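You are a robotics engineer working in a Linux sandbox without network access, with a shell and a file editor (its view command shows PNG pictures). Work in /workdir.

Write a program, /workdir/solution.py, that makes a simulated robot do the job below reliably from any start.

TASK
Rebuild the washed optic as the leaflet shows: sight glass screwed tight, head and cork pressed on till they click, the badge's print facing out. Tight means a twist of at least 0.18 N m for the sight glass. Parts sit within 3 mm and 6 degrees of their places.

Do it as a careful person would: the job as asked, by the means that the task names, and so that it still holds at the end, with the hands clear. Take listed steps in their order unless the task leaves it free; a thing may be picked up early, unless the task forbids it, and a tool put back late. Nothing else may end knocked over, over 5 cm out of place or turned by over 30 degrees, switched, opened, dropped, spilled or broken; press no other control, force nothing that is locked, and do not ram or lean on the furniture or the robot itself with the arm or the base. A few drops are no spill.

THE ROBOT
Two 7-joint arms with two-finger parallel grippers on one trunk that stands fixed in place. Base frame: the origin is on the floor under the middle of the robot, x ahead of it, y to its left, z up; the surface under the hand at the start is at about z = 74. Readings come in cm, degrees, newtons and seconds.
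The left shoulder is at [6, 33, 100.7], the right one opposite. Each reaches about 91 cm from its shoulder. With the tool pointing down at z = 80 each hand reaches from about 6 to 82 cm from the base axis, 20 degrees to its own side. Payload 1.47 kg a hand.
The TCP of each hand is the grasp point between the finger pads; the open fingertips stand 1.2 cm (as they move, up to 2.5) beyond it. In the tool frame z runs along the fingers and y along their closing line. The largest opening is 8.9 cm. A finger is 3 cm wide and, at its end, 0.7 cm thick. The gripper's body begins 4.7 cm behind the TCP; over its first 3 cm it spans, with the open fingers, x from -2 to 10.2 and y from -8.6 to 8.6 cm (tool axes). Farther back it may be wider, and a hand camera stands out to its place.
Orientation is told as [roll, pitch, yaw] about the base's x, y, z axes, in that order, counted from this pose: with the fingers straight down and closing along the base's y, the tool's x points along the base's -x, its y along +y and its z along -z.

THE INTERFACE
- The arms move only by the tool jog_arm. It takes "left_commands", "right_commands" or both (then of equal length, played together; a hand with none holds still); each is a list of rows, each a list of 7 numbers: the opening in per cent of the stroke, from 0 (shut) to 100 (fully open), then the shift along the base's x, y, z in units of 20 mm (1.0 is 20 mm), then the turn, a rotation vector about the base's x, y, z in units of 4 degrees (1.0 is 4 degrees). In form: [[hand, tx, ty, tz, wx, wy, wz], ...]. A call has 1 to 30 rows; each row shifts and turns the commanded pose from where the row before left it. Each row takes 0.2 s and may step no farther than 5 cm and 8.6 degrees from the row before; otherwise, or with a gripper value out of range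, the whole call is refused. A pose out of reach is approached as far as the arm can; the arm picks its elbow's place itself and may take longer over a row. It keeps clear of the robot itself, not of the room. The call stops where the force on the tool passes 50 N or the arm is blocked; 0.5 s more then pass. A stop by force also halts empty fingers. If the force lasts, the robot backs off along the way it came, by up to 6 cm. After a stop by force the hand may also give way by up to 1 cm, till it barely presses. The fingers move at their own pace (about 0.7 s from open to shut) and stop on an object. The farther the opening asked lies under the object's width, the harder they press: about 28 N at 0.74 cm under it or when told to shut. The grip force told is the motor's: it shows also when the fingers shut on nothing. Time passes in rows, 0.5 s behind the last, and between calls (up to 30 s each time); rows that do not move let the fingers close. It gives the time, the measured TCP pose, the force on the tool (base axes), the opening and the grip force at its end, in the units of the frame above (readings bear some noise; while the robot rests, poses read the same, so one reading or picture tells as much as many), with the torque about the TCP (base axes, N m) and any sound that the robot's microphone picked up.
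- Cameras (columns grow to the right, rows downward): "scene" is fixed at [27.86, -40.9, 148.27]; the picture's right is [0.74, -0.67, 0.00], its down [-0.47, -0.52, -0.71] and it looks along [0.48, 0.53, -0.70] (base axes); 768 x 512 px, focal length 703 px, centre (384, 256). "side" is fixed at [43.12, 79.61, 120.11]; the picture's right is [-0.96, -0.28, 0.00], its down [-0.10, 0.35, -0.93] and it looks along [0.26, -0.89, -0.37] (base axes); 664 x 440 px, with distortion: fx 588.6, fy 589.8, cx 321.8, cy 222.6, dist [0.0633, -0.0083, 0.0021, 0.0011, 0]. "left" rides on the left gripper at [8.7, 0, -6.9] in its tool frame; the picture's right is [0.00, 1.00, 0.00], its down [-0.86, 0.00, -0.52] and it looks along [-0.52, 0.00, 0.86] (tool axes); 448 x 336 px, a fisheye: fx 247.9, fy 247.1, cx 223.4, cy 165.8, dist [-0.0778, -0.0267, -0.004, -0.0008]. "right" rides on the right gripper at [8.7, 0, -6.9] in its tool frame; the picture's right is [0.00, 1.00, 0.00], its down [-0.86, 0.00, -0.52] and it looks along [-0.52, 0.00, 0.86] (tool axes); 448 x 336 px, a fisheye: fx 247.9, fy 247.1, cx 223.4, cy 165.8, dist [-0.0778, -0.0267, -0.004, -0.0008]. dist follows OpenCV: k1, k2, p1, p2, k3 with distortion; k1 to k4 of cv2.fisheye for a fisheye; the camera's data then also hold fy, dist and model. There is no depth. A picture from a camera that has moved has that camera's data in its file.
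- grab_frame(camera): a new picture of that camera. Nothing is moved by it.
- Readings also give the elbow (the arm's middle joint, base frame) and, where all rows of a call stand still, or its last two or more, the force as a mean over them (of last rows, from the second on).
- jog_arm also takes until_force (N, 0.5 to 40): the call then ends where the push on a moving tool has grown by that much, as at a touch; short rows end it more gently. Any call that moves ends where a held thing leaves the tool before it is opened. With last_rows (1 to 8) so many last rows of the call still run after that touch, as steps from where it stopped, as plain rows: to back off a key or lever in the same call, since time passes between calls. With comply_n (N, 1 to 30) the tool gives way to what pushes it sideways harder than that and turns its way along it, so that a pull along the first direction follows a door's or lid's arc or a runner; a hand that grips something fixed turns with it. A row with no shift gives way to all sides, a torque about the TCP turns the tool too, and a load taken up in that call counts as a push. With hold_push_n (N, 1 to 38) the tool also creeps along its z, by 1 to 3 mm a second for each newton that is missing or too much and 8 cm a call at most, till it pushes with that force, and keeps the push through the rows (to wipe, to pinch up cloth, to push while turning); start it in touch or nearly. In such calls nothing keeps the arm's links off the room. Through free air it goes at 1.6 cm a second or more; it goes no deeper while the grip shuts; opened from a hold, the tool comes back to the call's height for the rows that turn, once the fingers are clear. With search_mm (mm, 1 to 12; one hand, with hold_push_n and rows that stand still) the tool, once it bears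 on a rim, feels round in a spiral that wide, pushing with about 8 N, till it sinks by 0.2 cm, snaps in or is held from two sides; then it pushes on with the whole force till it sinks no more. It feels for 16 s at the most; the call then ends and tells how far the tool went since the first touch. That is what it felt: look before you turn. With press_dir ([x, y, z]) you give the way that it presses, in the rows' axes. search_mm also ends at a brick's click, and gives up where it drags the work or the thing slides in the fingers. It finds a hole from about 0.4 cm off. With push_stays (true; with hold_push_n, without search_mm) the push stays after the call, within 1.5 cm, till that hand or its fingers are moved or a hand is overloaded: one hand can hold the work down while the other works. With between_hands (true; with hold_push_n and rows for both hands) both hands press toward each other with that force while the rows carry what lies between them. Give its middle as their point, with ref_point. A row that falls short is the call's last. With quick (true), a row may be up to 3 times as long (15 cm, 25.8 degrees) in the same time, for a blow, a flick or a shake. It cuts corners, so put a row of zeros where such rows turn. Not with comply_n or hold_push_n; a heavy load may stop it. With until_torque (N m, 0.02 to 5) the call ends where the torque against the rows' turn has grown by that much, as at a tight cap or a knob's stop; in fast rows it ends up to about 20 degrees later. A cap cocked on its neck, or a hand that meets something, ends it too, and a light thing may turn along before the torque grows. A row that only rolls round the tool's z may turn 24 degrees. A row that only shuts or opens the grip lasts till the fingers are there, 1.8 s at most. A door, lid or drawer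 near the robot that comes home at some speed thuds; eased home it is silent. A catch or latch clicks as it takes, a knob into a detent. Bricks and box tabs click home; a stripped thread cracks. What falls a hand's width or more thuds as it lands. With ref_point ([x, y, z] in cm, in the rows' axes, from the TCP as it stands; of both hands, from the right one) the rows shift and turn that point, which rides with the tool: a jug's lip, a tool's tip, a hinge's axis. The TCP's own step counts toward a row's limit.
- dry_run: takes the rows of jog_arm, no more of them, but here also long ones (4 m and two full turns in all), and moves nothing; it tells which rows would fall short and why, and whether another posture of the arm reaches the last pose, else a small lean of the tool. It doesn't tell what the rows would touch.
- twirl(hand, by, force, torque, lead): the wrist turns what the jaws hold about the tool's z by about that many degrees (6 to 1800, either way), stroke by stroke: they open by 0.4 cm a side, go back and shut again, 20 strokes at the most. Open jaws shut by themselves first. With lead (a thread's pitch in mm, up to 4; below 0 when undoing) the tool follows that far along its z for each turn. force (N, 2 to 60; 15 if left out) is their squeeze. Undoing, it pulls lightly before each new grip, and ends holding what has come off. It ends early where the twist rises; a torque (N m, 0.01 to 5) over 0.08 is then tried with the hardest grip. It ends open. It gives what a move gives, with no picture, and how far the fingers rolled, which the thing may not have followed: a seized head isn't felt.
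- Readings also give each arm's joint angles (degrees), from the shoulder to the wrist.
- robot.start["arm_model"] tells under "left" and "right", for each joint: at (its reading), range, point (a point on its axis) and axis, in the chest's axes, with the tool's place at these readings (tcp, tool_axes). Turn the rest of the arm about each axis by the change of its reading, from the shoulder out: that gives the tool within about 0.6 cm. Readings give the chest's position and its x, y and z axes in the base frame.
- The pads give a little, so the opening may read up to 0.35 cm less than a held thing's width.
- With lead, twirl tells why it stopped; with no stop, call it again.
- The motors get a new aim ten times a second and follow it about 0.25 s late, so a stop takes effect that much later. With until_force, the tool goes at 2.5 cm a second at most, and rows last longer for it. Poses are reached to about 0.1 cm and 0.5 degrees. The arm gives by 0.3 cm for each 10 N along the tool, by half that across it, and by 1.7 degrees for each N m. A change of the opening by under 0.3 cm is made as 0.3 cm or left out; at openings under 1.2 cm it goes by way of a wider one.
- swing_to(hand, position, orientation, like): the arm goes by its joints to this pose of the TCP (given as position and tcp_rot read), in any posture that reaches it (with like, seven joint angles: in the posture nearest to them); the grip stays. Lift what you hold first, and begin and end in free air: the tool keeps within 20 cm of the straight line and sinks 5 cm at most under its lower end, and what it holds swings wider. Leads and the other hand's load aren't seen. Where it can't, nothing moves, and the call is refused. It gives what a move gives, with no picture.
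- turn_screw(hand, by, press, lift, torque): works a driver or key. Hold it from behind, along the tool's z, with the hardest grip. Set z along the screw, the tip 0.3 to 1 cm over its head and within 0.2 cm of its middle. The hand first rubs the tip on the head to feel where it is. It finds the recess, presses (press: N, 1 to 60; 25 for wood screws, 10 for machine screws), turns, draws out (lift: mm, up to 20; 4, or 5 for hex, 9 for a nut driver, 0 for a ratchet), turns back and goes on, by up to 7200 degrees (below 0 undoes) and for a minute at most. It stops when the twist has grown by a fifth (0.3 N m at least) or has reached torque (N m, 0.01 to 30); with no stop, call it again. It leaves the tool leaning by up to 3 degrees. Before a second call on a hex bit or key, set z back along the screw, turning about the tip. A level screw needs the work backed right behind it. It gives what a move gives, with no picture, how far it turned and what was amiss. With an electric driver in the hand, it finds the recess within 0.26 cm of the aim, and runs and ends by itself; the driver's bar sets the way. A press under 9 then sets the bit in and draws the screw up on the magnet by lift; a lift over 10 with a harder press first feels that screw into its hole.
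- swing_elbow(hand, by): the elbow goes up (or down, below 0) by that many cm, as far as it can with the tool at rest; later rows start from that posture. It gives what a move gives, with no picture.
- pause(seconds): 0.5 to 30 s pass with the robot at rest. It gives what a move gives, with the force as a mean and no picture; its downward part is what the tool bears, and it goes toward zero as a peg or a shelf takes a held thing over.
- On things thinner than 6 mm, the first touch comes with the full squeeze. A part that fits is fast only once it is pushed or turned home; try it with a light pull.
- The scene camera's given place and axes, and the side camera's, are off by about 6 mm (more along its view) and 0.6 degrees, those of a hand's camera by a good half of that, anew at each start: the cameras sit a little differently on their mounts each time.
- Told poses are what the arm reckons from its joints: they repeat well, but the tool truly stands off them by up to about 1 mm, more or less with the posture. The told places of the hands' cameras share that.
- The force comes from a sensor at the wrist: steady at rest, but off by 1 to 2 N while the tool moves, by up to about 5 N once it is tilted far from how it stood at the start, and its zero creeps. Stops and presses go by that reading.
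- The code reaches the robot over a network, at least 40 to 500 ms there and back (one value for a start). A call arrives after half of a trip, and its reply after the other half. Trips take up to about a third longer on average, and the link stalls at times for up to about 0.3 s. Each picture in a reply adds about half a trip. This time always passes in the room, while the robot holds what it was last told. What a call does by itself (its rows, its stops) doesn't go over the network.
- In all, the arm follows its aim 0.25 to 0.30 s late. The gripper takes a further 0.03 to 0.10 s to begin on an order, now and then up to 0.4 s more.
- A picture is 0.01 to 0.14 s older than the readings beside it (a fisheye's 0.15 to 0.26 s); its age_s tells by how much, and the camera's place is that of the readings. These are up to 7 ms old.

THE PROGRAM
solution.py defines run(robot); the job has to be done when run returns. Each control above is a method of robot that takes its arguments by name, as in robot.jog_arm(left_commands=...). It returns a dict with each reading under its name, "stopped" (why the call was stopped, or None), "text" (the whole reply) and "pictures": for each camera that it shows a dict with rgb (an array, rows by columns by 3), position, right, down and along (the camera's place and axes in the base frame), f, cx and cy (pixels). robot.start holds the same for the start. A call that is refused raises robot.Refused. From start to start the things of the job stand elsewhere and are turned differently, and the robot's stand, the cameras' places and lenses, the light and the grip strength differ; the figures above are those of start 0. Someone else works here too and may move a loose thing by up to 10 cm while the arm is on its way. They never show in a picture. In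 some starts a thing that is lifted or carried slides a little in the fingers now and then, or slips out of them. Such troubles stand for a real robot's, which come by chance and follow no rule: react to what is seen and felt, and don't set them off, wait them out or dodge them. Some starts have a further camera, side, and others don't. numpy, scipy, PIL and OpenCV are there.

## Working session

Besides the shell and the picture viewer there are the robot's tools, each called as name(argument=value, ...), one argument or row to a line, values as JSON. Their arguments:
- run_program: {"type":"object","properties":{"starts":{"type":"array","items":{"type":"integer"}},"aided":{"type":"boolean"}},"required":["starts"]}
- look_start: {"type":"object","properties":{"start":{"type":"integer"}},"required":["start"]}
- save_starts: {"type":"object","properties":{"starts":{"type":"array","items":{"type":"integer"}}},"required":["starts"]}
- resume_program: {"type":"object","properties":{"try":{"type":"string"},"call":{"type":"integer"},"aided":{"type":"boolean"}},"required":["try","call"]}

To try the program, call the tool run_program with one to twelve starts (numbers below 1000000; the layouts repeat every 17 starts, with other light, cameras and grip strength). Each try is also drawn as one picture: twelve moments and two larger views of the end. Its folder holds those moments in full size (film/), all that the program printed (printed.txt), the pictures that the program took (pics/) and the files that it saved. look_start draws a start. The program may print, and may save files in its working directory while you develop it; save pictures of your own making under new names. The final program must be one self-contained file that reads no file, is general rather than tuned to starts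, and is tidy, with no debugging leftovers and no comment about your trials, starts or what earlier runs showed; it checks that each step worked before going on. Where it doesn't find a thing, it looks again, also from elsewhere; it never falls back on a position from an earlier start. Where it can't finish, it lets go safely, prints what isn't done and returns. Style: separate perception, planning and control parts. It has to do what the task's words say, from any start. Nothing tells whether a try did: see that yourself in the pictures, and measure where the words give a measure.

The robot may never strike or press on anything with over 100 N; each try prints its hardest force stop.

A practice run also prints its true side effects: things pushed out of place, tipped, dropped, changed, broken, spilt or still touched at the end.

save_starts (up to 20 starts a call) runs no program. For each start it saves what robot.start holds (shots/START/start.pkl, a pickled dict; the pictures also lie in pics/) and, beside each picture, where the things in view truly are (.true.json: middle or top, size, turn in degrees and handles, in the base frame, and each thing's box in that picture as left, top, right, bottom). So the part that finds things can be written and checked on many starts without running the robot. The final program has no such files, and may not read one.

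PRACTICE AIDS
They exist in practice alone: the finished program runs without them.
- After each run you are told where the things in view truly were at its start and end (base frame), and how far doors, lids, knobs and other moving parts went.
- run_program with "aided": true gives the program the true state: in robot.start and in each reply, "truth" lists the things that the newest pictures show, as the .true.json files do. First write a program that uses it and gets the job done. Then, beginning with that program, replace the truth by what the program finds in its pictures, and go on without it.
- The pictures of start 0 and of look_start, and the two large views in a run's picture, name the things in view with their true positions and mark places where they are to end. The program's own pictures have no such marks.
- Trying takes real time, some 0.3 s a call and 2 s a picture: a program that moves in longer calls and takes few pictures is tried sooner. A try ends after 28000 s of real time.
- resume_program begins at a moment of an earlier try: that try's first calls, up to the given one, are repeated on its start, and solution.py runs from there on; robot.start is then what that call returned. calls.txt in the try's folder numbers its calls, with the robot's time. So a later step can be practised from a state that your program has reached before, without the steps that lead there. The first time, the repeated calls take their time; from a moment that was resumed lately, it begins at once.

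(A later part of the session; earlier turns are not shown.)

```bash
cd /workdir && cat src/c_view* src/c_world*
```

```text
# --------------------------------------------------------------------------
# Perception
# --------------------------------------------------------------------------

BLUR = 1.1  # of the hand cameras, in pixels


def smooth(image, sigma):
    return cv2.GaussianBlur(image, (0, 0), sigma, borderType=cv2.BORDER_REPLICATE)


def tones_of(colours):
    """Colours on a scale on which shadows and glints count for little."""
    tones = np.log(colours + np.float32(0.1))
    return tones - np.float32(0.65) * tones.mean(axis=-1, keepdims=True)


class Lens:
    """A hand's fisheye camera, and how far it sits off its told place (cm and degrees)."""

    def __init__(self, picture):
        self.focal = np.array([picture["f"], picture["fy"]])
        self.centre = np.array([picture["cx"], picture["cy"]])
        self.terms = np.append(np.asarray(picture["dist"])[::-1], 1.0)
        self.mount = np.zeros(6)
        height, width = picture["rgb"].shape[:2]
        pixels = np.stack(np.meshgrid(np.arange(width), np.arange(height)), axis=-1)
        jitter = np.random.default_rng(0).uniform(0.0, 0.5, pixels.shape)
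        self.rays = self.rays_of(pixels)
        self.samples = np.stack([self.rays_of(pixels + jitter - 0.5), self.rays_of(pixels + jitter)], axis=2)
        self.lit = self.rays[..., 2] > np.cos(np.radians(54.0))

    def bent(self, angle):
        return angle * np.polyval(self.terms, angle * angle)

    def rays_of(self, pixels):
        flat = (pixels - self.centre) / self.focal
        radius = np.maximum(np.linalg.norm(flat, axis=-1, keepdims=True), 1e-9)
        angles = np.linspace(0.0, 1.25, 500)
        angle = np.interp(radius, self.bent(angles), angles)
        return np.concatenate([flat / radius * np.sin(angle), np.cos(angle)], axis=-1)

    def pixels_of(self, points):
        radius = np.maximum(np.linalg.norm(points[..., :2], axis=-1, keepdims=True), 1e-9)
        angle = np.minimum(np.arctan2(radius, points[..., 2:]), 1.25)
        return self.centre + self.focal * points[..., :2] / radius * self.bent(angle)


class View:
    """A picture of a hand camera, in colours relative to the bar top."""

    def __init__(self, picture, lens, pose, width):
        self.lens, self.pose = lens, pose
        self.told_place = np.array(picture["position"], float)
        self.told_axes = np.array([picture["right"], picture["down"], picture["along"]]).T
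        self.hand = Body(gripper(width), pose.position, pose.matrix)
        place, axes = self.frame()
        coarse = lens.rays[::2, ::2]
        hidden = np.isfinite(self.hand.cast(place, coarse.reshape(-1, 3) @ axes.T)[0])
        hidden = cv2.resize(hidden.reshape(coarse.shape[:2]).astype(np.uint8), lens.lit.shape[::-1])
        hidden[-34:] = 1
        self.open = lens.lit & (hidden == 0)
        self.clear = ndimage.binary_erosion(self.open, iterations=8)
        rgb = np.asarray(picture["rgb"], np.float32)
        warmth = rgb[..., 0] + rgb[..., 1] - 2 * rgb[..., 2]
        wood = self.clear & (warmth > np.median(warmth[self.clear]))
        self.image = rgb / np.median(rgb[wood], axis=0)
        self.tones = tones_of(self.image)

    def frame(self, mount=None):
        mount = self.lens.mount if mount is None else mount
        return self.told_place + self.told_axes @ mount[:3], self.told_axes @ turned(mount[3:])

    def project(self, points, mount=None):
        place, axes = self.frame(mount)
        return self.lens.pixels_of((points - place) @ axes)

    def sample(self, layer, points):
        """What this layer of the picture holds at these points; 0 where they are not in clear view."""
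        pixels = np.moveaxis(self.project(points), -1, 0)[::-1]
        return ndimage.map_coordinates(np.float32(layer * self.clear), pixels, order=1)

    def shows(self, points):
        return self.sample(1.0, points) > 0.5

    def bare(self):
        """Where the picture shows the bar top itself."""
        red, green, blue = np.moveaxis(np.log(smooth(self.image, 1.0) + 0.02), -1, 0)
        wood = (np.abs(blue - red) < 0.22) & (np.abs(green - red) < 0.1) & (green > np.log(0.5))
        return ndimage.binary_erosion(wood, iterations=2)

    def lines(self):
        """How much each pixel is part of a thin dark line."""
        brightness = np.log(self.image + np.float32(0.1)).mean(axis=2)
        return np.clip(10.0 * cv2.morphologyEx(brightness, cv2.MORPH_BLACKHAT, np.ones((5, 5))), 0.0, 1.0)


class Sketch:
    """What a body would look like in a view, within a window of the picture around it."""

    def __init__(self, view, body, hiders=(), ground="bar", mount=None):
        self.view = view
        place, axes = view.frame(mount)
        outline = view.project(body.corners(), mount)
        size = view.open.shape[::-1]
        left, top = np.clip(outline.min(axis=0).astype(int) - 7, 0, np.subtract(size, 2))
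        right, bottom = np.clip(outline.max(axis=0).astype(int) + 8, [left + 2, top + 2], size)
        self.window = np.s_[top:bottom, left:right]
        samples = view.lens.samples[self.window]
        depth, paints = body.cast(place, samples.reshape(-1, 3) @ axes.T)
        paints = np.where(np.isfinite(depth), paints, -1).reshape(samples.shape[:3])
        used = np.unique(paints)
        self.cover = np.stack([(paints == paint).mean(axis=2, dtype=np.float32) for paint in used])
        self.colours = COLOURS[np.where(used < 0, PAINT_NUMBER[ground], used)]
        depth = np.minimum(depth, 1e3).reshape(paints.shape).min(axis=2).astype(np.float32)
        self.near = cv2.erode(depth, cv2.getStructuringElement(cv2.MORPH_ELLIPSE, (9, 9))) < 1e3
        depth = np.minimum(cv2.erode(depth, np.ones((5, 5))), np.where(
            depth < 1e3, depth, cv2.erode(depth, np.ones((9, 9)))))
        rays = view.lens.rays[self.window] @ axes.T
        self.points = body.to_own(place + rays * depth[..., None])
        self.valid = view.open[self.window].copy()
        for hider in hiders:
            self.valid[self.near] &= hider.cast(place, rays[self.near])[0] > depth[self.near]
        self.valid = ndimage.binary_erosion(self.valid, border_value=1)

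    def template(self):
        return tones_of(smooth(np.einsum("khw,kc->hwc", self.cover, self.colours), BLUR))

    def likeness(self):
        """How well the picture shows this body here: 1 at best, about 0 for anything else."""
        used = self.near & self.valid
        if used.sum() < max(20, 0.3 * self.near.sum()):
            return np.nan
        drawn, seen = (tones[used] - tones[used].mean()
                       for tones in (self.template(), self.view.tones[self.window]))
        return float(2 * np.sum(drawn * seen) / (np.sum(drawn ** 2) + np.sum(seen ** 2)))

    def likeness_map(self, reach):
        """The likeness for every shift of the body by up to this many pixels."""
        rows, columns = self.window
        around = np.s_[rows.start:rows.stop + 2 * reach, columns.start:columns.stop + 2 * reach]
        seen = np.pad(self.view.tones, ((reach, reach), (reach, reach), (0, 0)), mode="edge")[around]
        used = np.repeat((self.near & self.valid)[..., None], 3, axis=2).astype(np.float32)
        drawn = self.template()
        drawn = (drawn - np.sum(drawn * used) / used.sum()) * used
        total = lambda image, kernel: cv2.matchTemplate(image, kernel, cv2.TM_CCORR)
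        spread = total(seen * seen, used) - total(seen, used) ** 2 / used.sum()
        return 2 * total(seen, drawn) / (spread + np.sum(drawn ** 2) + 1e-6)

    def misfit(self, blur):
        """Near the body: its points, the drawing's gradient and what the picture has more."""
        image = self.view.image[self.window]
        image = smooth(image, blur) if blur else image
        cover = np.stack([smooth(layer, np.hypot(BLUR, blur)) for layer in self.cover])[..., None]
        colours = self.colours[:, None, None, :] * np.ones_like(cover)
        valid = self.valid[..., None].astype(np.float32)
        for width in (41, 17, 11, 11):
            rest = np.concatenate([image - np.sum(cover * colours, axis=0), np.ones_like(valid)], axis=2)
            for share, colour in zip(cover, colours):
                local = cv2.blur(cv2.blur(rest * share * valid, (width, width)), (5, 5))
                colour += local[..., :3] / (local[..., 3:] + 0.01)
        drawn = np.sum(cover * colours, axis=0)
        gradient = np.stack([np.sum(np.gradient(cover, axis=axis) * colours, axis=0) for axis in (2, 1)], axis=-1)
        scale = 1.0 / (0.2 + drawn.mean(axis=2, keepdims=True).clip(0.0))
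        used = self.near & self.valid
        return self.points[used], (gradient * scale[..., None])[used], ((image - drawn) * scale)[used]


def refine(views, build, spread, hiders=(), ground="bar", blurs=(2.5, 1.2, 0.0)):
    """Find the values, near zero by about spread, for which build(values) fits the views best.

    build gives the body and the camera's mount, or None for the mount as it is known.
    """
    spread = np.asarray(spread, float)
    values = np.zeros(len(spread))
    for blur in blurs:
        for _ in range(5):
            normal, pull = np.diag(spread ** -2), -values * spread ** -2
            body, mount = build(values)
            nudged = [build(values + nudge) for nudge in np.diag(0.01 * spread)]
            flows = []
            for view in views:
                sketch = Sketch(view, body, hiders, ground, mount)
                if not np.any(sketch.near & sketch.valid):
                    continue
                points, gradient, rest = sketch.misfit(blur)
                pixels = view.project(body.to_base(points), mount)
                flow = np.stack([view.project(other.to_base(points), its_mount) - pixels
                                 for other, its_mount in nudged], axis=-1) / (0.01 * spread)
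                slopes = -gradient @ flow
                weights = 12.0 / (1.0 + np.mean(rest ** 2, axis=1) / 0.12 ** 2)
                normal += np.einsum("p,pck,pcl->kl", weights, slopes, slopes, optimize=True)
                pull += np.einsum("p,pck,pc->k", weights, slopes, rest, optimize=True)
                flows.append(flow)
            step = 1.3 * np.linalg.solve(normal, pull)
            travel = max([np.sqrt(np.mean((flow @ step) ** 2)) for flow in flows], default=0.0)
            values = values + step * min(1.0, (1.0 + blur) / max(travel, 1e-9))
            if travel < 0.04 + 0.1 * blur:
                break
    return values


def likeness(views, body, hiders=(), ground="bar"):
    """The body's mean likeness in the views that show it, or 0."""
    scores = np.array([Sketch(view, body, hiders, ground).likeness() for view in views])
    return float(np.nanmean(scores)) if np.isfinite(scores).any() else 0.0


def scan(views, body, half, hiders=(), ground="bar", tile=6.0):
    """The best level shifts of a body, by up to half in x and y, as (likeness, body), best first."""
    cell = 0.15
    count = int(round(min(tile, 2 * min(half)) / cell))
    tiles = np.ceil(2 * np.asarray(half) / cell / count - 0.01).astype(int)
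    shifts = np.stack(np.meshgrid(*((np.arange(n * count) - (n * count - 1) / 2) * cell for n in tiles),
                                  [0.0], indexing="ij"), axis=-1)[:, :, 0]
    middle = body.corners().mean(axis=0)
    scores = np.full((len(views), *shifts.shape[:2]), np.nan, np.float32)
    for view, score in zip(views, scores):
        shown = view.shows(middle + shifts)
        for i, j in product(*map(range, tiles)):
            part = np.s_[i * count:(i + 1) * count, j * count:(j + 1) * count]
            if shown[part].mean() < 0.1:
                continue
            options = shifts[part][shown[part]]
            anchor = options[np.argmin(np.linalg.norm(options - options.mean(axis=0), axis=1))]
            sketch = Sketch(view, body.moved(anchor), hiders, ground)
            if np.isnan(sketch.likeness()):
                continue
            flow = view.project(middle + options) - view.project(middle + anchor)
            reach = int(np.abs(flow).max()) + 2
            score[part][shown[part]] = ndimage.map_coordinates(
                sketch.likeness_map(reach), flow.T[::-1] + reach, order=1)
    mean = np.nansum(scores, axis=0) / (np.isfinite(scores).sum(axis=0) + 0.25 * (len(views) > 1) + 1e-6)
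    peaks = np.argwhere((mean == ndimage.maximum_filter(mean, size=11)) & (mean > 0.05))
    found = [(float(mean[i, j]), body.moved(shifts[i, j])) for i, j in peaks]
    return sorted(found, key=lambda pair: -pair[0])



def locate(views, body, hiders=(), ground="bar", spread=(0.5, 0.5, 0.0, 0.0, 0.0, 0.0)):
    """Fit a body to the views by its shifts and turns that have a spread; give (likeness, body)."""
    free = np.eye(6)[:, np.nonzero(spread)[0]]
    placed = lambda values: body.moved(*np.split(free @ values, 2))
    values = refine(views, lambda values: (placed(values), None), spread @ free, hiders, ground)
    return likeness(views, placed(values), hiders, ground), placed(values)


def best_of(found, least):
    """The most likely body of these (likeness, body), if it is likely enough."""
    score, body = max(found, key=lambda pair: pair[0], default=(0.0, None))
    return body if score > least else None


BAR_LEVEL = 74.0
BAR_MIDDLE, BAR_HALF = (62.0, 0.0), (28.0, 40.0)  # the stretch of the bar that the arms can work on
MOUNT_SPREAD = (0.35, 0.35, 0.35, 0.4, 0.4, 0.4)
CLUTTER_HEIGHT = 24.0  # taken for what no camera sees over


def bar_grid(cell, z):
    spans = (np.arange(middle - half - 4.0, middle + half + 4.0, cell)
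             for middle, half in zip(BAR_MIDDLE, BAR_HALF))
    return np.stack(np.meshgrid(*spans, [z], indexing="ij"), axis=-1)[:, :, 0]


def find_tasters(views, level):
    """The clear tasting glasses, known by the thin dark circles of their lips."""
    cell = 0.15
    points = bar_grid(cell, level + TASTER_HEIGHT)
    radii = np.hypot(*np.mgrid[-22:23, -22:23]) * cell

    def around(layer, radius):
        circle = np.float32(np.abs(radii - radius) < 0.13)
        return cv2.filter2D(layer, -1, circle / circle.sum())

    score, count = 0.0, 0.5
    for view in views:
        lines = view.sample(view.lines(), points)
        score += around(lines, TASTER_RADIUS) - np.maximum(around(lines, TASTER_RADIUS - 0.7),
                                                           around(lines, TASTER_RADIUS + 0.7))
        count += around(view.sample(1.0, points), TASTER_RADIUS)
    score /= count
    lips = points[(score == ndimage.maximum_filter(score, size=25)) & (score > 0.2)]
    return [Body((rod(TASTER_RADIUS, 0.0, TASTER_HEIGHT, "pane"),), at_height(lip, level)) for lip in lips]


def carve(views, level):
    """The tops of whatever stands on the bar: a place is free above where the bar is seen past it."""
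    tops = bar_grid(0.7, level + CLUTTER_HEIGHT).reshape(-1, 3)
    for view in views:
        bare = view.bare()
        for z in level + np.arange(CLUTTER_HEIGHT):
            higher = np.flatnonzero(tops[:, 2] > z)
            tops[higher[view.sample(bare, tops[higher] * [1, 1, 0] + z * UP) > 0.5], 2] = z
    return tops[tops[:, 2] > level]


class Scene:
    """What is known of the stand, the tray, the parts and all else on the bar."""

    def __init__(self):
        self.level = BAR_LEVEL
        self.stand = self.tray = None
        self.loose, self.fitted = {}, []
        self.clutter = np.zeros((0, 3))

    def seat(self, part):
        return Body(part.shape, self.stand.to_base(part.seat), self.stand.matrix)

    def nest(self, part):
        return Body(part.shape, self.tray.to_base(part.nest), self.tray.matrix)

    def fixtures(self):
        return [body for body in (self.stand, self.tray) if body] + [self.seat(part) for part in self.fitted]

    def bodies(self, but=None):
        return self.fixtures() + [body for part, body in self.loose.items() if part is not but]

    def obstacles(self, but=None):
        """Points on the tops of all things but this part."""
        return np.vstack([self.clutter, *(body.skin() for body in self.bodies(but))])

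    def top(self, but=None):
        """The height above which things can be carried across."""
        return max(self.level + 10.0, *(body.corners()[:, 2].max() for body in self.bodies(but)))

    def ground(self, body):
        """The paint that shows behind a body."""
        if body.position[2] < self.level + 0.25:
            return "bar"
        return "grey" if level_distance(body.position, self.stand.position) < 6.0 else "shaded board"

    def on_bar(self, shape, yaw=0.0):
        return Body(shape, at_height(BAR_MIDDLE, self.level), turned(yaw * UP))

    def find_fixture(self, views, shape, sure):
        """The stand or the tray, however it is turned, or None."""
        found = []
        for yaw in sorted(range(-165, 181, 15), key=abs):
            found += scan(views, self.on_bar(shape, yaw), BAR_HALF, self.fixtures(), tile=8.0)[:1]
            if best_of(found, sure):
                break
        return best_of(found, 0.8 * sure)

    def calibrate(self, views, spread):
        """Fit the mount of one camera together with the stand's x, y, z and yaw; give the likeness."""
        stand = self.stand
        placed = lambda values: stand.moved(values[:3], values[3] * UP)
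        values = refine(views, lambda values: (placed(values), values[4:]),
                        [*np.maximum(spread, 0.001), *MOUNT_SPREAD], blurs=(3.0, 1.5, 0.0))
        self.stand, views[0].lens.mount = placed(values), values[4:]
        self.level = self.stand.position[2]
        return likeness(views, self.stand)

    def read_tray(self, views):
        """Fit the tray closely, and see which way the badge's print faces in it."""
        _, tray = locate(views, replace(self.tray, shape=FULL_TRAY), [self.stand],
                         spread=(0.7, 0.7, 0.0, 0.0, 0.0, 4.0))
        self.tray = replace(tray, shape=TRAY)
        self.loose.update((part, self.nest(part)) for part in PARTS if part.nest)
        self.loose[BADGE] = max((self.nest(BADGE).moved(turn=yaw * UP) for yaw in (0.0, 180.0)),
                                key=lambda badge: likeness(views, badge, [self.tray], "shaded board"))

    def find_standing(self, views, parts):
        """Share out the places on the bar that look like these parts among them; give those found."""
        options = [[(score, body) for score, body in
                    scan(views, self.on_bar(part.shape), BAR_HALF, self.fixtures(), tile=8.0)[:4]
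                    if score > 0.45] + [(0.0, None)] for part in parts]
        apart = lambda choice: all(level_distance(a.position, b.position) > 2.0
                                   for (_, a), (_, b) in combinations(choice, 2) if a and b)
        best = max(filter(apart, product(*options)), key=lambda choice: sum(score for score, _ in choice))
        found = {part: body for part, (_, body) in zip(parts, best) if body}
        self.loose.update(found)
        return list(found)

    def map_clutter(self, views):
        """Note all that stands about, apart from the things whose shapes are known."""
        tops = carve(views, self.level)
        known = cKDTree(np.vstack([body.skin() for body in self.bodies()])[:, :2])
        tops = tops[known.query(tops[:, :2])[0] > 1.5]
        self.clutter = np.vstack([tops, *(taster.skin() for taster in find_tasters(views, self.level))])

    def spot(self, views, part, reach):
        """The part as close views show it within reach of its last place, or None."""
        last, hiders = self.loose[part], self.fixtures()
        ground = self.ground(last)
        others = [body for other, body in self.loose.items() if other is not part]
        for _, body in scan(views, last, (reach, reach), hiders, ground, tile=4.0)[:3]:
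            if any(level_distance(body.position, other.position) < 1.5 for other in others):
                continue
            if part is SPRING:  # its glinting wire has no steady edges
                body = last if level_distance(body.position, last.position) < 0.5 else body
                score = likeness(views, body, hiders, ground)
            else:
                score, body = locate(views, body, hiders, ground)
            if score > part.loose_like:
                return body
        return None

    def spot_ring(self, views, around, reach):
        """The ring, lying flat or askew at about this place, or None."""
        hiders = self.fixtures()
        flat = Body(RING.shape, around)
        ground = self.ground(flat)
        guesses = [flat] + [flat.moved(-0.15 * UP, 20.0 * heading(way)) for way in range(0, 360, 45)]
        found = [pair for guess in guesses for pair in scan(views, guess, (reach, reach), (), ground)[:1]]
        found.sort(key=lambda pair: -pair[0])
        fits = [locate(views, body, hiders, ground, (0.5, 0.5, 0.3, 12.0, 12.0, 0.0)) for _, body in found[:2]]
        return best_of(fits, RING.loose_like)

    def still_there(self, view, part):
        """Whether a part that the fingers are around stands where it was measured."""
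        last = self.loose[part]
        found = scan([view], last, (1.5, 1.5), self.fixtures())[:1]
        return any(level_distance(body.position, last.position) < 0.6 for _, body in found)
```

```bash
cd /workdir && cat src/d_plan* src/e_control*
```

```text
# --------------------------------------------------------------------------
# Planning
# --------------------------------------------------------------------------

TIP = 2.44  # how far the fingertips stand beyond the TCP, unless the hand is wide open
ROLLS = range(15, 331, 15)  # of the wrist, from its stop
ELBOW_UP = (-20.0, -20.0, -15.0, 120.0, -10.0, 85.0, -150.0)


@dataclass(frozen=True)
class Pose:
    """A pose of the TCP: fingers down, turned by yaw, then leant by a level rotation vector."""
    position: np.ndarray
    yaw: float = 0.0
    tilt: np.ndarray = field(default_factory=lambda: np.zeros(3))

    @property
    def matrix(self):
        return turned(self.tilt) @ turned(self.yaw * UP) @ np.diag([-1.0, 1.0, -1.0])

    def at(self, position):
        return replace(self, position=np.array(position, float))

    def raised(self, by):
        return self.at(self.position + by * UP)

    def to_base(self, points):
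        return self.position + np.asarray(points) @ self.matrix.T

    def to_tool(self, points):
        return (np.asarray(points) - self.position) @ self.matrix

    def angle_to(self, other):
        return np.hypot(self.yaw - other.yaw, np.linalg.norm(self.tilt - other.tilt))

    def towards(self, other, share):
        mix = lambda a, b: a + share * (b - a)
        return Pose(mix(self.position, other.position), mix(self.yaw, other.yaw),
                    mix(self.tilt, other.tilt))


def leaning(direction, degrees):
    """The tilt that points the fingers this much towards a level direction."""
    return degrees * np.cross(heading(direction), UP)


def straight_steps(start, goal, step):
    """Equal steps of (shift, turn). A turn too small for the arm to make is left out."""
    angle = start.angle_to(goal)
    if angle < 0.6:
        goal = start.at(goal.position)
    count = int(max(1, np.ceil(np.linalg.norm(goal.position - start.position) / step),
                    np.ceil(angle / 7.0)))
    poses = [start.towards(goal, k / count) for k in range(count + 1)]
    return [(b.position - a.position,
             Rotation.from_matrix(b.matrix @ a.matrix.T).as_rotvec(degrees=True))
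            for a, b in zip(poses, poses[1:])]


class Reach:
    """What one arm reaches with its elbow up, worked out from the robot's arm model."""

    def __init__(self, start, side):
        model = start["arm_model"][side]
        points = np.array(model["point"])
        shoulder, elbow, wrist = points[1], points[3], points[5]
        hand = np.array(model["tcp"]) - wrist
        self.sign = 1.0 if side == "left" else -1.0
        self.shoulder = np.array(start["chest position"]) + shoulder @ np.array(start["chest axes"])
        self.length = np.linalg.norm(elbow - shoulder) + np.linalg.norm(wrist - elbow)
        self.hand_length = abs(hand @ model["axis"][6])
        self.hand_offset = np.sqrt(hand @ hand - self.hand_length ** 2)
        self.lamps_from, self.under_lamps = np.inf, np.inf

    def mind_lamps(self, stand):
        """Lamps hang low behind the stand: there the TCP stays down, or the wrist leans back."""
        self.lamps_from, self.under_lamps = stand.position[0] + 3.0, stand.position[2] + 15.0

    def spare(self, pose):
        """How much farther the arm could stretch at this pose."""
        axis = pose.matrix[:, 2]
        span = pose.position - self.hand_length * axis - self.shoulder
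        across = np.linalg.norm(np.cross(span, axis))
        return self.length - np.hypot(span @ axis, across - self.hand_offset)

    def allows(self, pose, spare=1.2):
        wrist = pose.to_base([0.0, 0.0, -self.hand_length])
        return self.spare(pose) >= spare and (pose.position[2] <= self.under_lamps or wrist[0] < self.lamps_from)

    def outward(self, position):
        return bearing(position - self.shoulder)

    def roll(self, position, yaw):
        """How far the wrist is rolled from its stop at this yaw."""
        return (self.sign * (yaw - self.outward(position)) + 3.0) % 360.0 - 3.0

    def yaw(self, position, roll):
        return self.outward(position) + self.sign * roll

    def unwound(self, position, yaw):
        """This yaw, counted within the one full turn that the wrist can make here."""
        return self.yaw(position, self.roll(position, yaw))

    def upright(self, position):
        """The pose with the fingers down and as little yaw as the wrist allows."""
        return Pose(np.array(position, float), self.sign * max(0.0, self.sign * self.yaw(position, ROLLS[0])))

    def within_reach(self, pose, direction=None, spare=1.2):
        """This pose, leant outwards (or in this direction) as much as it takes to get there."""
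        direction = self.outward(pose.position) if direction is None else direction
        for lean in range(0, 60, 2):
            leant = replace(pose, tilt=pose.tilt + leaning(direction, lean))
            if self.allows(leant, spare):
                return leant
        raise Trouble(f"{np.round(pose.position, 1)} is out of reach")

    def parking(self):
        return Pose(self.shoulder + [20.0, 20.0 * self.sign, 7.0], 65.0 * self.sign)

    def ready(self):
        return Pose(self.shoulder + [32.0, -13.0 * self.sign, 2.0])

    def lookouts(self, turn):
        """Poses from which the hand's camera takes in this side of the bar."""
        poses = [self.upright(self.shoulder + [ahead, self.sign * across, 0.0])
                 for ahead, across in ((39.0, -8.0), (42.0, -25.0), (42.0, -43.0))]
        return [replace(pose, yaw=pose.yaw + self.sign * turn) for pose in poses]

    def round_about(self, point, turns):
        """Poses with the TCP at this point and the camera on different sides of it."""
        first = self.upright(point)
        return [self.within_reach(replace(first, yaw=first.yaw + self.sign * turn)) for turn in turns]

    def climb(self, pose, height):
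        """The corners of the way straight up (or down) from a pose to this height."""
        if abs(height - pose.position[2]) < 0.3:
            return []
        end = self.within_reach(pose.at(at_height(pose.position, height)))
        if pose.position[2] + 1.0 < self.under_lamps < height and end.angle_to(pose) > 0:
            return [end.at(at_height(end.position, self.under_lamps)), end]
        return [end]

    def route(self, start, goal, height):
        """The corners of a way from start to goal that crosses over at this height."""
        if level_distance(start.position, goal.position) < 0.5 and start.angle_to(goal) < 3.0:
            return []
        return self.climb(start, height) + self.climb(goal, height)[::-1]


def columns(tops, near, floor):
    """Points up the things whose tops these are, within a hand's size of a place."""
    tops = tops[np.linalg.norm(tops[:, :2] - near[:2], axis=1) < 20.0]
    points = np.vstack([tops - drop * UP for drop in np.arange(0.0, CLUTTER_HEIGHT, 1.5)])
    return points[points[:, 2] > floor]


def clearest(poses, opening, tops):
    """Of these poses, listed by preference, the one that leaves the hand most room."""
    if not poses:
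        raise Trouble("a part is out of reach")
    points = columns(tops, poses[0].position, poses[0].position[2] - 5.0)

    def merit(rank):
        pose = poses[rank]
        room = Body((*gripper(opening), CAMERA), pose.position, pose.matrix).distance(points)
        return min(room, 3.0) - 0.03 * rank - 0.06 * np.linalg.norm(pose.tilt)

    return poses[max(range(len(poses)), key=merit)]


def grasps(reach, part, body):
    """The poses in which the fingers can take an upright part. They lean only about their closing line."""
    place = body.position + part.hold * UP
    yaws = [reach.upright(place).yaw] + [reach.yaw(place, roll) for roll in ROLLS]
    if part is BADGE:
        yaws = [reach.unwound(place, body.yaw)]
    poses = []
    for yaw in yaws:
        way = yaw if heading(yaw) @ heading(reach.outward(place)) > 0 else yaw + 180.0
        leant = (Pose(place - 2.0 * np.sin(np.radians(lean)) * heading(way), yaw, leaning(way, lean))
                 for lean in range(0, 42, 2))
        poses += [pose for pose in leant if reach.allows(pose.raised(3.0), spare=1.0)][:1]
    return poses


def ring_grasps(reach, ring):
    """The poses that take the ring across its outside, square to its plane and with the pads level."""
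    middle = ring.to_base([0.0, 0.0, 0.25])
    if ring.lean < 5.0:
        poses = [reach.upright(middle)] + [Pose(middle, reach.yaw(middle, roll)) for roll in ROLLS]
    else:
        rolls = sorted(reach.roll(middle, bearing(ring.axis) + turn) for turn in (0.0, 180.0))
        poses = [Pose(middle, reach.yaw(middle, np.clip(roll, ROLLS[0], ROLLS[-1])), tilt_of(ring.axis))
                 for roll in rolls if ROLLS[0] - 8.0 < roll < ROLLS[-1] + 8.0]
    poses = [reach.within_reach(pose.raised(RING.hold), spare=0.7) for pose in poses]
    return [pose.at(middle - (RING.hold - 0.25) * pose.matrix[:, 2]) for pose in poses]


def free_place(reaches, tops, level):
    """The place on the bar with most room around it that these arms reach with the fingers down."""
    places = [np.array([x, y, level]) for x in (42.0, 45.0, 48.0) for y in np.arange(-16.0, 17.0, 4.0)]
    places = [place for place in places if all(reach.allows(Pose(place + 12.0 * UP)) for reach in reaches)]
    room = cKDTree(tops[:, :2]).query(np.array(places)[:, :2])[0]
    return places[int(np.argmax(np.minimum(room, 12.0) + 0.02 * np.array(places)[:, 0]))]


class Aim:
    """Where about its expected place an opening lies, learnt from the places where a part was blocked."""

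    def __init__(self, spread, play):
        cell, self.play = play / 2.0, play
        span = np.arange(-5.0 * spread, 5.0 * spread + cell / 2, cell)
        self.offsets = np.stack(np.meshgrid(span, span, [0.0]), axis=-1)[:, :, 0]
        self.odds = (1.0 + np.sum(self.offsets ** 2, axis=-1) / (4.0 * spread ** 2)) ** -3

    def best(self):
        return self.offsets.reshape(-1, 3)[np.argmax(ndimage.gaussian_filter(self.odds, 1.3, mode="constant"))]

    def blocked(self, offset):
        self.odds[np.abs(self.offsets - offset)[..., :2].max(axis=-1) < self.play] *= 0.1

# --------------------------------------------------------------------------
# Control
# --------------------------------------------------------------------------

class Arm:
    """One arm with its gripper. Every move starts from the measured pose."""

    def __init__(self, robot, side):
        self.robot, self.side = robot, side
        self.reach = Reach(robot.start, side)
        self.lens = None
        self.opening = STROKE
        self.read(robot.start)

    def read(self, reply):
        value = lambda name: np.array(reply[f"{self.side}_{name}"], float)
        matrix = Rotation.from_euler("xyz", value("tcp_rot"), degrees=True).as_matrix()
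        tilt = tilt_of(matrix[:, 2])
        position = value("position")
        yaw = self.reach.unwound(position, bearing((turned(-tilt) @ matrix)[:, 0]))
        self.pose = Pose(position, yaw, tilt)
        self.force = value("force")
        self.width, self.grip_force = float(value("width")), float(value("grasp_force"))
        self.stopped = reply["stopped"]
        self.clicked = any(line.startswith("heard") and ("snap" in line or "click" in line)
                           for line in reply["text"].splitlines())
        return reply

    @property
    def position(self):
        return self.pose.position

    def holds(self, part):
        return abs(self.width - part.width) < 0.35 and self.grip_force > 1.0

    def look(self):
        picture = self.robot.grab_frame(camera=self.side)["pictures"][self.side]
        self.lens = self.lens or Lens(picture)
        return View(picture, self.lens, self.pose, self.width)

    def jog(self, steps, **options):
        """Run steps of (shift, turn) in one call."""
        hand = 100.0 * min(self.opening, STROKE) / STROKE
        rows = [[hand, *map(float, np.divide(shift, 2.0)), *map(float, np.divide(turn, 4.0))]
                for shift, turn in steps]
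        return self.read(self.robot.jog_arm(**{f"{self.side}_commands": rows}, **options))

    def shift(self, vector, step=1.0, **options):
        """Go straight by this vector, in rows of at most this length."""
        count = int(np.clip(np.ceil(np.linalg.norm(vector) / step), 1, 30))
        return self.jog([(np.divide(vector, count), np.zeros(3))] * count, **options)

    def feel(self, vector, step=0.15, force=2.5):
        """Go by this vector until the tool meets something; tell whether it did."""
        calls = int(np.ceil(np.linalg.norm(vector) / step / 30))
        for _ in range(calls):
            self.shift(np.divide(vector, calls), step, until_force=force)
            if self.stopped:
                return True
        return False

    def move(self, goal, step=3.0, tolerance=0.25):
        """Go straight to this pose through free air, and make sure of getting there."""
        for _ in range(4):
            steps = straight_steps(self.pose, goal, step)
            for first in range(0, len(steps), 30):
                self.jog(steps[first:first + 30])
                if self.stopped:
                    break
            if self.stopped and "left the tool" not in self.stopped:
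                raise Trouble(f"the {self.side} arm was stopped: {self.stopped}")
            if (np.linalg.norm(self.position - goal.position) < tolerance
                    and self.pose.angle_to(goal) < 1.0):
                return
        raise Trouble(f"the {self.side} arm falls short of {np.round(goal.position, 1)}")

    def rise(self, by):
        """Go straight up by this much, or as far as there is room."""
        heights = [z for z in np.arange(by, 0.5, -0.5) if self.reach.allows(self.pose.raised(z), spare=0.0)]
        if heights:
            self.shift(heights[0] * UP)

    def press(self, hardest):
        """Push down until something clicks, and ease off again; tell whether it clicked.

        The arm gives aslant under the load, so the push is steered to keep the side force at zero.
        """
        tilt, free = self.pose.tilt, self.force
        slant = -0.18 * heading(self.reach.outward(self.position))

        def push(by):
            side = at_height(self.force - free, 0.0)
            slant[:] += 0.02 * np.sign(by) * side
            self.jog([((by * (slant - UP) + 0.025 * side) / 4, (tilt - self.pose.tilt) / 4)] * 4)
            return self.force[2] - free[2]

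        for _ in range(20):
            load = push(0.4)
            clicked = self.clicked
            if clicked or self.stopped or load > hardest:
                break
        for _ in range(8):
            if load > 2.0:
                load = push(-min(0.6, 0.06 * load))
        return clicked

    def search(self, width):
        """Feel round in a spiral this wide until the held thing sinks into an opening."""
        self.jog([(np.zeros(3), np.zeros(3))] * 3, hold_push_n=5.0, search_mm=10.0 * width)

    def grip(self, opening):
        self.opening = opening
        self.jog([(np.zeros(3), np.zeros(3))])
        return self.width

    def twirl(self, degrees, torque, lead):
        """Screw in what is between the jaws; tell whether it came up to the torque."""
        self.read(self.robot.twirl(hand=self.side, by=degrees, force=20.0, torque=torque, lead=lead))
        self.opening = self.width
        return "torque asked for" in (self.stopped or "")

    def unfold(self):
        """Swing to the parking place, elbow up, from where the whole bar is in reach."""
        park = self.reach.parking()
        self.read(self.robot.swing_to(hand=self.side, position=park.position.tolist(),
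                                      orientation=[0.0, 0.0, park.yaw], like=list(ELBOW_UP)))

    def travel(self, goal, height):
        """Go up to this height, across, and down to the goal."""
        for pose in self.reach.route(self.pose, goal, height):
            self.move(pose, tolerance=0.6)
        self.move(goal)
```

```bash
cd /workdir && cat src/f_job* && cat tail.py spy.py
```

```text
# --------------------------------------------------------------------------
# The job
# --------------------------------------------------------------------------

ATTEMPTS = 8
SURVEY_TURNS = (0.0, 45.0)
HOVER = 7.0           # above a grasp, where the part is measured
TIGHT = 0.28          # N m: above the 0.18 asked for
THREAD_PITCH = 1.5    # mm
HARDEST_PUSH = 38.0


class Job:
    """The builder arm fits every part; the other arm helps to look and to bring what is out of its reach."""

    def __init__(self, robot):
        self.arms = [Arm(robot, side) for side in ("left", "right")]
        self.builder = self.arms[0]
        self.at_work = None
        self.scene = Scene()
        self.last_views = []

    # Getting about

    def call(self, arm):
        """Bring this arm to the bar, after parking the other."""
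        if arm is not self.at_work:
            self.park()
            arm.move(arm.reach.ready())
            self.at_work = arm
        return arm

    def park(self):
        if self.at_work:
            self.leave_bar()
            self.at_work.move(self.at_work.reach.parking())
            self.at_work = None

    def leave_bar(self):
        arm = self.at_work
        if self.scene.tray and arm.position[2] < arm.reach.ready().position[2] - 3.0:
            self.travel(arm.reach.ready())
        arm.move(arm.reach.ready())

    def travel(self, goal, held=None):
        """Take the hand at work over all things to the goal, and make sure that its load is still there."""
        arm = self.at_work
        arm.travel(goal, self.scene.top(but=held) + (held.hold if held else TIP) + 2.0)
        if held:
            self.check_hold(held)

    def check_hold(self, part):
        if not self.at_work.holds(part):
            raise Mishap(f"the {part.name} is not in the fingers")

    def look_about(self, point, turns):
        views = []
        for pose in self.at_work.reach.round_about(point, turns):
            self.travel(pose)
            views.append(self.at_work.look())
        return views

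    def survey(self, turn):
        """Pictures of the whole bar from both hands, the builder's last."""
        views = []
        for arm in sorted(self.arms, key=lambda arm: arm is self.builder):
            self.call(arm)
            self.leave_bar()
            arm.opening = STROKE
            for pose in arm.reach.lookouts(turn):
                arm.move(pose)
                views.append(arm.look())
        return views

    # Learning the scene

    def prepare(self):
        scene = self.scene
        for arm in reversed(self.arms):
            arm.unfold()
        far = []
        for turn in SURVEY_TURNS:
            far += self.survey(turn)
            scene.stand = scene.stand or scene.find_fixture(far, STAND, 0.6)
            scene.tray = scene.stand and scene.find_fixture(far, FULL_TRAY, 0.5)
            if scene.tray:
                break
        else:
            raise Trouble("the stand or the tray is not to be seen")
        for arm in self.arms:
            arm.reach.mind_lamps(scene.stand)
        self.builder = max(self.arms, key=lambda arm: min(
            arm.reach.spare(Pose(body.position + 12.0 * UP)) for body in (scene.stand, scene.tray)))
        self.call(self.builder)
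        of_stand = self.measure_stand(far)
        of_tray = self.look_about(scene.tray.to_base([2.5, -2.5, 14.0]), (0.0, 90.0, 180.0))
        scene.read_tray(of_tray)
        scene.find_standing(far, (GLASS, HEAD, CORK))
        scene.map_clutter(far + of_stand + of_tray)

    def measure_stand(self, far):
        """Measure the stand and the cameras' mounts by pictures from all round and a touch on its rim."""
        scene, arm = self.scene, self.builder
        close = self.look_about(scene.stand.position + 15.0 * UP, (0.0, 90.0, 180.0, 270.0))
        views = close + [view for view in far if view.lens is arm.lens]
        if scene.calibrate(views, (2.0, 2.0, 1.0, 5.0)) < 0.5:
            raise Trouble("the stand does not look as it should")
        arm.opening = 3.6
        self.travel(arm.reach.upright(scene.stand.position + (RIM + TIP + 1.0) * UP))
        if not arm.feel(-2.0 * UP):
            raise Trouble("the stand's rim is not felt")
        scene.stand = replace(scene.stand, position=at_height(scene.stand.position, arm.position[2] - TIP - RIM))
        arm.shift(3.0 * UP)
        arm.opening = STROKE
        scene.calibrate(views, (2.0, 2.0, 0.0, 5.0))
        scene.calibrate([view for view in far if view.lens is not arm.lens], (0.0, 0.0, 0.0, 0.0))
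        return close

    def seek(self, part):
        """Look all over the bar for a part whose place is not known."""
        scene = self.scene
        wanted = [other for other in (GLASS, HEAD, CORK) if other not in scene.fitted and other is not part]
        for turn in SURVEY_TURNS:
            if part in scene.find_standing(self.survey(turn) + self.last_views, wanted + [part]):
                return
        raise Trouble(f"the {part.name} is not to be seen")

    # Taking and putting down

    def fetch(self, part):
        """End with the part upright in the builder's hand, its fingers straight down."""
        if part not in self.scene.loose:
            self.seek(part)
        if part is RING:
            return self.take_ring()
        above = Pose(self.scene.loose[part].position + (part.hold + 5.0) * UP)
        if not self.builder.reach.allows(above, spare=1.0):
            grasp = self.take(max(self.arms, key=lambda arm: arm.reach.spare(above)), part)
            self.put_down(part, grasp)
        grasp = self.take(self.builder, part)
        if np.any(grasp.tilt):
            self.put_down(part, grasp)
            self.take(self.builder, part)

    def take(self, arm, part):
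        """Measure an upright part from close by, grip it and lift it; give the pose of the grasp."""
        scene = self.scene
        self.call(arm).opening = part.gap
        last = scene.loose[part]
        grasp = clearest(grasps(arm.reach, part, last), part.gap, scene.obstacles(but=part))
        hover = min(HOVER, arm.reach.under_lamps - grasp.position[2])
        self.travel(arm.reach.within_reach(grasp.raised(hover), spare=0.7))
        self.last_views = [arm.look()]
        body = scene.spot(self.last_views, part, 2.0) or scene.spot(self.last_views, part, 12.0)
        if body is None:
            del scene.loose[part]
            raise Mishap(f"the {part.name} is not where it was")
        scene.loose[part] = body
        if level_distance(body.position, last.position) > 1.0:
            raise Mishap(f"the {part.name} has been moved")
        grasp = grasp.at(grasp.position + body.position - last.position)
        arm.move(grasp.raised(hover - 2.0), tolerance=0.15)
        if arm.feel(grasp.position - arm.position, step=0.5, force=4.0):
            raise Mishap(f"something is in the way to the {part.name}")
        if not part.nest and not scene.still_there(arm.look(), part):
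            raise Mishap(f"the {part.name} has been moved")
        arm.grip(part.squeeze)
        self.check_hold(part)
        grasp = arm.pose if np.any(grasp.tilt) else replace(arm.pose, tilt=np.zeros(3))
        arm.rise(5.0)
        self.check_hold(part)
        return grasp

    def take_ring(self):
        """Measure how the ring lies, and take it by its outside with the very ends of the fingers."""
        scene, arm = self.scene, self.call(self.builder)
        arm.opening = STROKE
        around = scene.loose[RING].position
        views = self.look_about(around + 11.0 * UP, (0.0, 90.0, 180.0))
        ring = scene.spot_ring(views, around, 3.0) or scene.spot_ring(views, around, 8.0)
        if ring is None:
            del scene.loose[RING]
            raise Mishap("the sealing ring is not where it was")
        scene.loose[RING] = ring
        grasp = clearest(ring_grasps(arm.reach, ring), RING.gap, scene.obstacles(but=RING))
        back = -grasp.matrix[:, 2]
        arm.opening = RING.gap
        self.travel(arm.reach.within_reach(grasp.at(grasp.position + 4.0 * back), spare=0.7))
        arm.move(grasp.at(grasp.position + 1.0 * back), tolerance=0.12)
        if arm.feel(grasp.position - arm.position):
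            arm.shift(0.12 * back)
        arm.grip(RING.squeeze + 0.6)
        arm.opening = RING.squeeze
        arm.shift(0.25 * back)
        arm.shift(4.0 * back)
        self.check_hold(RING)

    def put_down(self, part, grasp):
        """Stand a held part on a free place that the builder reaches, leant as it was in this grasp."""
        scene, arm = self.scene, self.at_work
        place = free_place((arm.reach, self.builder.reach), scene.obstacles(but=part), scene.level)
        turn = turned((arm.reach.upright(place).yaw - grasp.yaw) * UP)
        offset = turn @ (grasp.position - scene.loose[part].position)
        self.travel(Pose(place + offset + 1.5 * UP, arm.reach.upright(place).yaw, turn @ grasp.tilt), part)
        arm.feel(-2.5 * UP)
        scene.loose[part] = Body(part.shape, place)
        self.let_go(part)

    def let_go(self, part):
        self.at_work.grip(max(part.gap, self.at_work.opening))
        self.at_work.rise(4.0)

    # Fitting

    def over_seat(self, part, above):
        """Carry the part to where its foot is this far above the mouth of its seat; give that pose."""
        reach, seat = self.builder.reach, self.scene.seat(part)
        pose = reach.upright(at_height(seat.position, self.scene.level + part.mouth + part.hold + above))
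        if part is BADGE:
            pose = replace(pose, yaw=reach.unwound(seat.position, seat.yaw))
        self.travel(pose.raised(0.5), part)
        self.builder.shift(pose.position - self.builder.position)
        return pose

    def sunk(self, part):
        """How far the held part's foot is below the mouth of its seat."""
        return self.scene.level + part.mouth + part.hold - self.builder.position[2]

    def thread_in(self, part, play, depth, taps):
        """Lower the part by this depth into an opening with so much play; tap about until it goes in."""
        arm, aim = self.builder, Aim(spread=0.08, play=play)
        pose = self.over_seat(part, 0.8)
        for _ in range(taps):
            arm.shift(pose.position + aim.best() - 0.3 * UP - arm.position)
            arm.feel((self.sunk(part) - depth - 0.4) * UP, step=0.12, force=2.0)
            self.check_hold(part)
            if self.sunk(part) > 0.55 * depth:
                return True
            aim.blocked(arm.pose.to_base([0.0, 0.0, part.hold]) - pose.position)
            arm.shift((0.9 + self.sunk(part)) * UP)
        return False

    def touch_top(self, opening):
        """Feel down onto the head's stem, or what is on it, with the fingers this far apart."""
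        arm, top = self.builder, self.scene.seat(HEAD).corners()[:, 2].max()
        arm.move(arm.reach.upright(at_height(self.scene.stand.position, top + TIP + 1.6)))
        arm.grip(opening)
        arm.feel(-2.4 * UP)
        return arm.position[2] - TIP - top

    def press_home(self, part, straddle):
        """Press a held part till it clicks; if it slides in the fingers, go on with their ends on its top."""
        clicked = self.builder.press(HARDEST_PUSH)
        self.let_go(part)
        for _ in range(3):
            if clicked and self.touch_top(0.0) < 0.25:
                self.builder.shift(2.0 * UP)
                return
            self.builder.shift(1.0 * UP)
            self.touch_top(straddle)
            self.builder.press(HARDEST_PUSH)
            clicked = True
        raise Trouble(f"the {part.name} does not click home")

    def fit_ring(self):
        """The fingers come to rest on the cup's rim; the ring springs round and drops into the recess."""
        self.over_seat(RING, 1.0)
        self.builder.feel(-2.0 * UP)
        self.builder.grip(RING.gap - 0.4)
        self.builder.shift(4.0 * UP)

    def fit_spindle(self):
        if not self.thread_in(SPINDLE, play=0.1, depth=3.2, taps=30):
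            raise Trouble("the spindle does not go into its hole")
        self.let_go(SPINDLE)

    def fit_spring(self):
        if not self.thread_in(SPRING, play=0.1, depth=3.9, taps=30):
            raise Trouble("the spring does not go over the spindle")
        self.let_go(SPRING)

    def fit_glass(self):
        arm = self.builder
        self.over_seat(GLASS, 1.2)
        arm.feel(-2.0 * UP)
        self.check_hold(GLASS)
        start = arm.position[2]
        tight = any(arm.twirl(1400.0, TIGHT, THREAD_PITCH) for _ in range(3))
        if not tight or start - arm.position[2] < 0.15:
            raise Trouble("the sight glass does not screw tight")
        self.let_go(GLASS)

    def fit_head(self):
        self.over_seat(HEAD, 1.2)
        self.builder.feel(-2.2 * UP)
        self.check_hold(HEAD)
        self.press_home(HEAD, straddle=0.0)

    def fit_cork(self):
        if not self.thread_in(CORK, play=0.04, depth=2.0, taps=10):
            self.over_seat(CORK, 0.8)
            self.builder.feel(-2.0 * UP)
            self.builder.search(0.4)
            self.check_hold(CORK)
            if self.sunk(CORK) < 0.9:
                raise Trouble("the cork does not go over the stem")
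        self.press_home(CORK, straddle=1.3)

    def fit_badge(self):
        if not self.thread_in(BADGE, play=0.045, depth=1.2, taps=60):
            raise Trouble("the badge does not go into its slot")
        self.builder.shift(-0.4 * UP, step=0.1)
        self.builder.shift(0.3 * UP)
        self.let_go(BADGE)

    def seen_seated(self, part):
        """Look at the part's seat, from other sides too if need be."""
        scene, arm = self.scene, self.call(self.builder)
        seat = scene.seat(part)
        height = max(scene.top(), seat.corners()[:, 2].max()) + TIP + 2.0
        arm.opening = STROKE
        for turn in (0.0, 35.0, 70.0):
            views = self.look_about(at_height(scene.stand.position, height), (turn,))
            if likeness(views, seat, scene.fixtures(), "grey") > part.seated_like:
                return True
        return False

    def fit(self, part, step):
        """One step of the leaflet, begun again if the part is moved or slips."""
        for _ in range(ATTEMPTS):
            try:
                self.fetch(part)
                step()
            except Mishap as mishap:
                print(f"Once more: {mishap}.")
                self.let_go(part)
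                continue
            if self.seen_seated(part):
                del self.scene.loose[part]
                self.scene.fitted.append(part)
                return
            self.scene.loose[part] = self.scene.seat(part)
        raise Trouble(f"the {part.name} could not be fitted")

    def build(self):
        self.prepare()
        steps = (self.fit_ring, self.fit_spindle, self.fit_spring, self.fit_glass,
                 self.fit_head, self.fit_cork, self.fit_badge)
        for part, step in zip(PARTS, steps):
            self.fit(part, step)


def run(robot):
    job = Job(robot)
    try:
        job.build()
        print("The optic is rebuilt.")
    except (Trouble, robot.Refused) as trouble:
        missing = ", ".join(part.name for part in PARTS if part not in job.scene.fitted)
        print(f"Stopped: {trouble}. Not fitted: {missing}.")
    job.park()

# ---- dev only
import pickle,traceback,builtins,time
np.set_printoptions(precision=2,suppress=True)
NM={RING:'sealing ring',SPINDLE:'valve spindle',SPRING:'coil spring',GLASS:'sight glass',HEAD:'optic head',CORK:'cork sleeve',BADGE:'measure badge'}
HH={RING:.25,SPINDLE:3.8,SPRING:1.5,GLASS:2.1,HEAD:2.2,CORK:1.2,BADGE:1.7}
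class D: n=0;T={};last={};tag='survey';rob=None;job=None;log=open('log.txt','w');stop=None;flags=[]
def note(*a):
    D.rob.note(*a);D.log.write(f'{D.rob.t:.0f} '+' '.join(map(str,a))+'\n');D.log.flush()
def print(*a): note('PRINT',*a);D.flags.append(' '.join(map(str,a)))
def _up(d):
    t=d.get('truth') or []
    if isinstance(t,dict):t=t['things']
    D.last={x['name']:x for x in t};D.T.update(D.last)
def _snap(self,tag):
    d=self.robot.grab_frame(camera=self.side);_up(d);p=d['pictures'][self.side];self.lens=self.lens or Lens(p)
    pickle.dump(dict(pic=p,p=self.position,R=self.pose.matrix,w=self.width,truth=d.get('truth'),tag=tag,cam=self.side,mount=self.lens.mount),open(f'l{D.n:03d}_{tag}.pkl','wb'));D.n+=1
    return p
def _look(self):
    import sys
    f=sys._getframe(1);names=[]
    while f and len(names)<3:names.append(f.f_code.co_name);f=f.f_back
    nm=[n for n in names if n not in('look_about','w')][0]
    return View(_snap(self,D.tag+'_'+nm),self.lens,self.pose,self.width)
Arm.look=_look
def err(part,body):
    t=D.T.get(NM[part])
    if t and body: return (body.to_base([0,0,HH[part]])-t['centre'],'tilt',t['tilt'],round(body.lean,1))
    return (body and body.position,)
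def wrap(cls,name,after=None,before=None):
    f=getattr(cls,name)
    def w(*a,**k):
        if before:before(*a,**k)
        r=f(*a,**k)
        if after:after(r,*a,**k)
        return r
    setattr(cls,name,w)
def inhand(arm,part,tag):
    if not D.T:return
    _snap(arm,D.tag+'_'+tag);t=D.last.get(NM[part])
    if not t:note('  inhand',tag,'not seen');return
    o=arm.pose.to_tool(t['centre'])-[0,0,part.hold-HH[part]];big=np.abs(o).max()>.35 and part is not RING and not np.linalg.norm(arm.pose.tilt)>3
    note('  inhand',tag,o,'tilt',t['tilt'],'w',arm.width,'SLID' if big else '')
    if big:D.flags.append(f'SLID {part.name} {o}')
def _fit(j,p,s):
    if D.stop is p: raise Trouble('dev stop')
    D.tag=p.name.split()[-1];note('STEP',p.name)
wrap(Job,'fit',before=_fit)
wrap(Scene,'spot',lambda r,s,v,p,reach:note('  spot',reach,*err(p,r),r and round(likeness(v,r,s.fixtures(),s.ground(r)),2)))
wrap(Scene,'spot_ring',lambda r,s,v,a,reach:note('  ring',reach,*err(RING,r),r and round(likeness(v,r,s.fixtures(),s.ground(r)),2)))
def _prep(r,j):
    s=j.scene;t=D.T.get('coil spring');C=np.array(t['centre'])-[2.2,12,3.7] if t else 0
    note('stand',s.stand.position,'err',s.stand.position-C,round(s.stand.yaw,2),'tray',round(s.tray.yaw,2),j.builder.side,'mount',j.builder.lens.mount)
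wrap(Job,'prepare',_prep)
wrap(Job,'take',lambda r,j,a,p:(note('  took',a.side,'yaw',round(r.yaw),'lean',round(np.linalg.norm(r.tilt))),inhand(a,p,'lift')))
wrap(Job,'over_seat',lambda r,j,p,ab:inhand(j.builder,p,'over'))
wrap(Aim,'blocked',lambda r,a,o:(note('  blocked',o),D.flags.append('tap'+D.tag)))
wrap(Arm,'press',lambda r,a,h:note('  press',r,a.position[2]))
wrap(Arm,'search',lambda r,a,h:(note('  search',a.position[2]),D.flags.append('search')))
wrap(Job,'touch_top',lambda r,j,o:note('  top',round(r,2)))
wrap(Arm,'twirl',lambda r,a,*x:note('  twirl',r,a.position[2],a.stopped))
def _seen(r,j,p):
    t=D.last.get(NM[p]);note('  seated',r,D.like,t and (np.array(t['centre'])-j.scene.seat(p).to_base([0,0,HH[p]]),t['tilt']))
wrap(Job,'seen_seated',_seen)
_lk=likeness
def likeness(*a,**k):
    r=_lk(*a,**k);D.like=round(r,2);return r
_run=run
def run(robot):
    D.rob=Spy(robot);_up(robot.start)
    try:_run(D.rob)
    except Exception as e: note(traceback.format_exc());D.flags.append(repr(e))
    builtins.print(f'{D.rob.t:.0f}s taps',{f[3:]:D.flags.count(f) for f in D.flags if f[:3]=='tap'},[f for f in D.flags if f[:3]!='tap'])
import pickle as _pk, builtins as _bi, traceback as _tb
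class Spy:
    """dev only: logs every call"""
    def __init__(s,r):
        s._r=r;s.start=r.start;s.Refused=r.Refused;s.f=open('calls.log','w');s.k=0;s.t=0
    def note(s,*a): s.f.write('# '+' '.join(map(str,a))+'\n');s.f.flush()
    def __getattr__(s,name):
        def call(**k):
            s.k+=1
            d=getattr(s._r,name)(**k);side=k.get('hand') or ('right' if 'right_commands' in k else 'left')
            a={x:y for x,y in k.items() if not x.endswith('commands')}
            rows=k.get(side+'_commands')
            if rows: a=f"{len(rows)}r g{rows[-1][0]*.089:.2f} d{np.round(np.sum(rows,0)[1:4]*2,2).tolist()} t{np.round(np.sum(rows,0)[4:]*4,1).tolist()} {a or ''}"
            ex=[l[:110] for l in d['text'].split('\n') if not l.startswith(('left','right','chest','time','truth'))]
            ex=[l[:22] if 'changed by as much' in l else l for l in ex]
            o=''
            if side+'_position' in d: s.t=d['time_s'];o=f"{d[side+'_position']} {d[side+'_tcp_rot']} F{d[side+'_force']} w{d[side+'_width']} g{d[side+'_grasp_force']}"
            s.f.write(f"{s.k} {s.t:.0f}s {side[0]} {name[:4]} {a} -> {o} {ex if ex and name!='grab_frame' else ''}\n".replace(', ',','));s.f.flush()
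            return d
        return call
```

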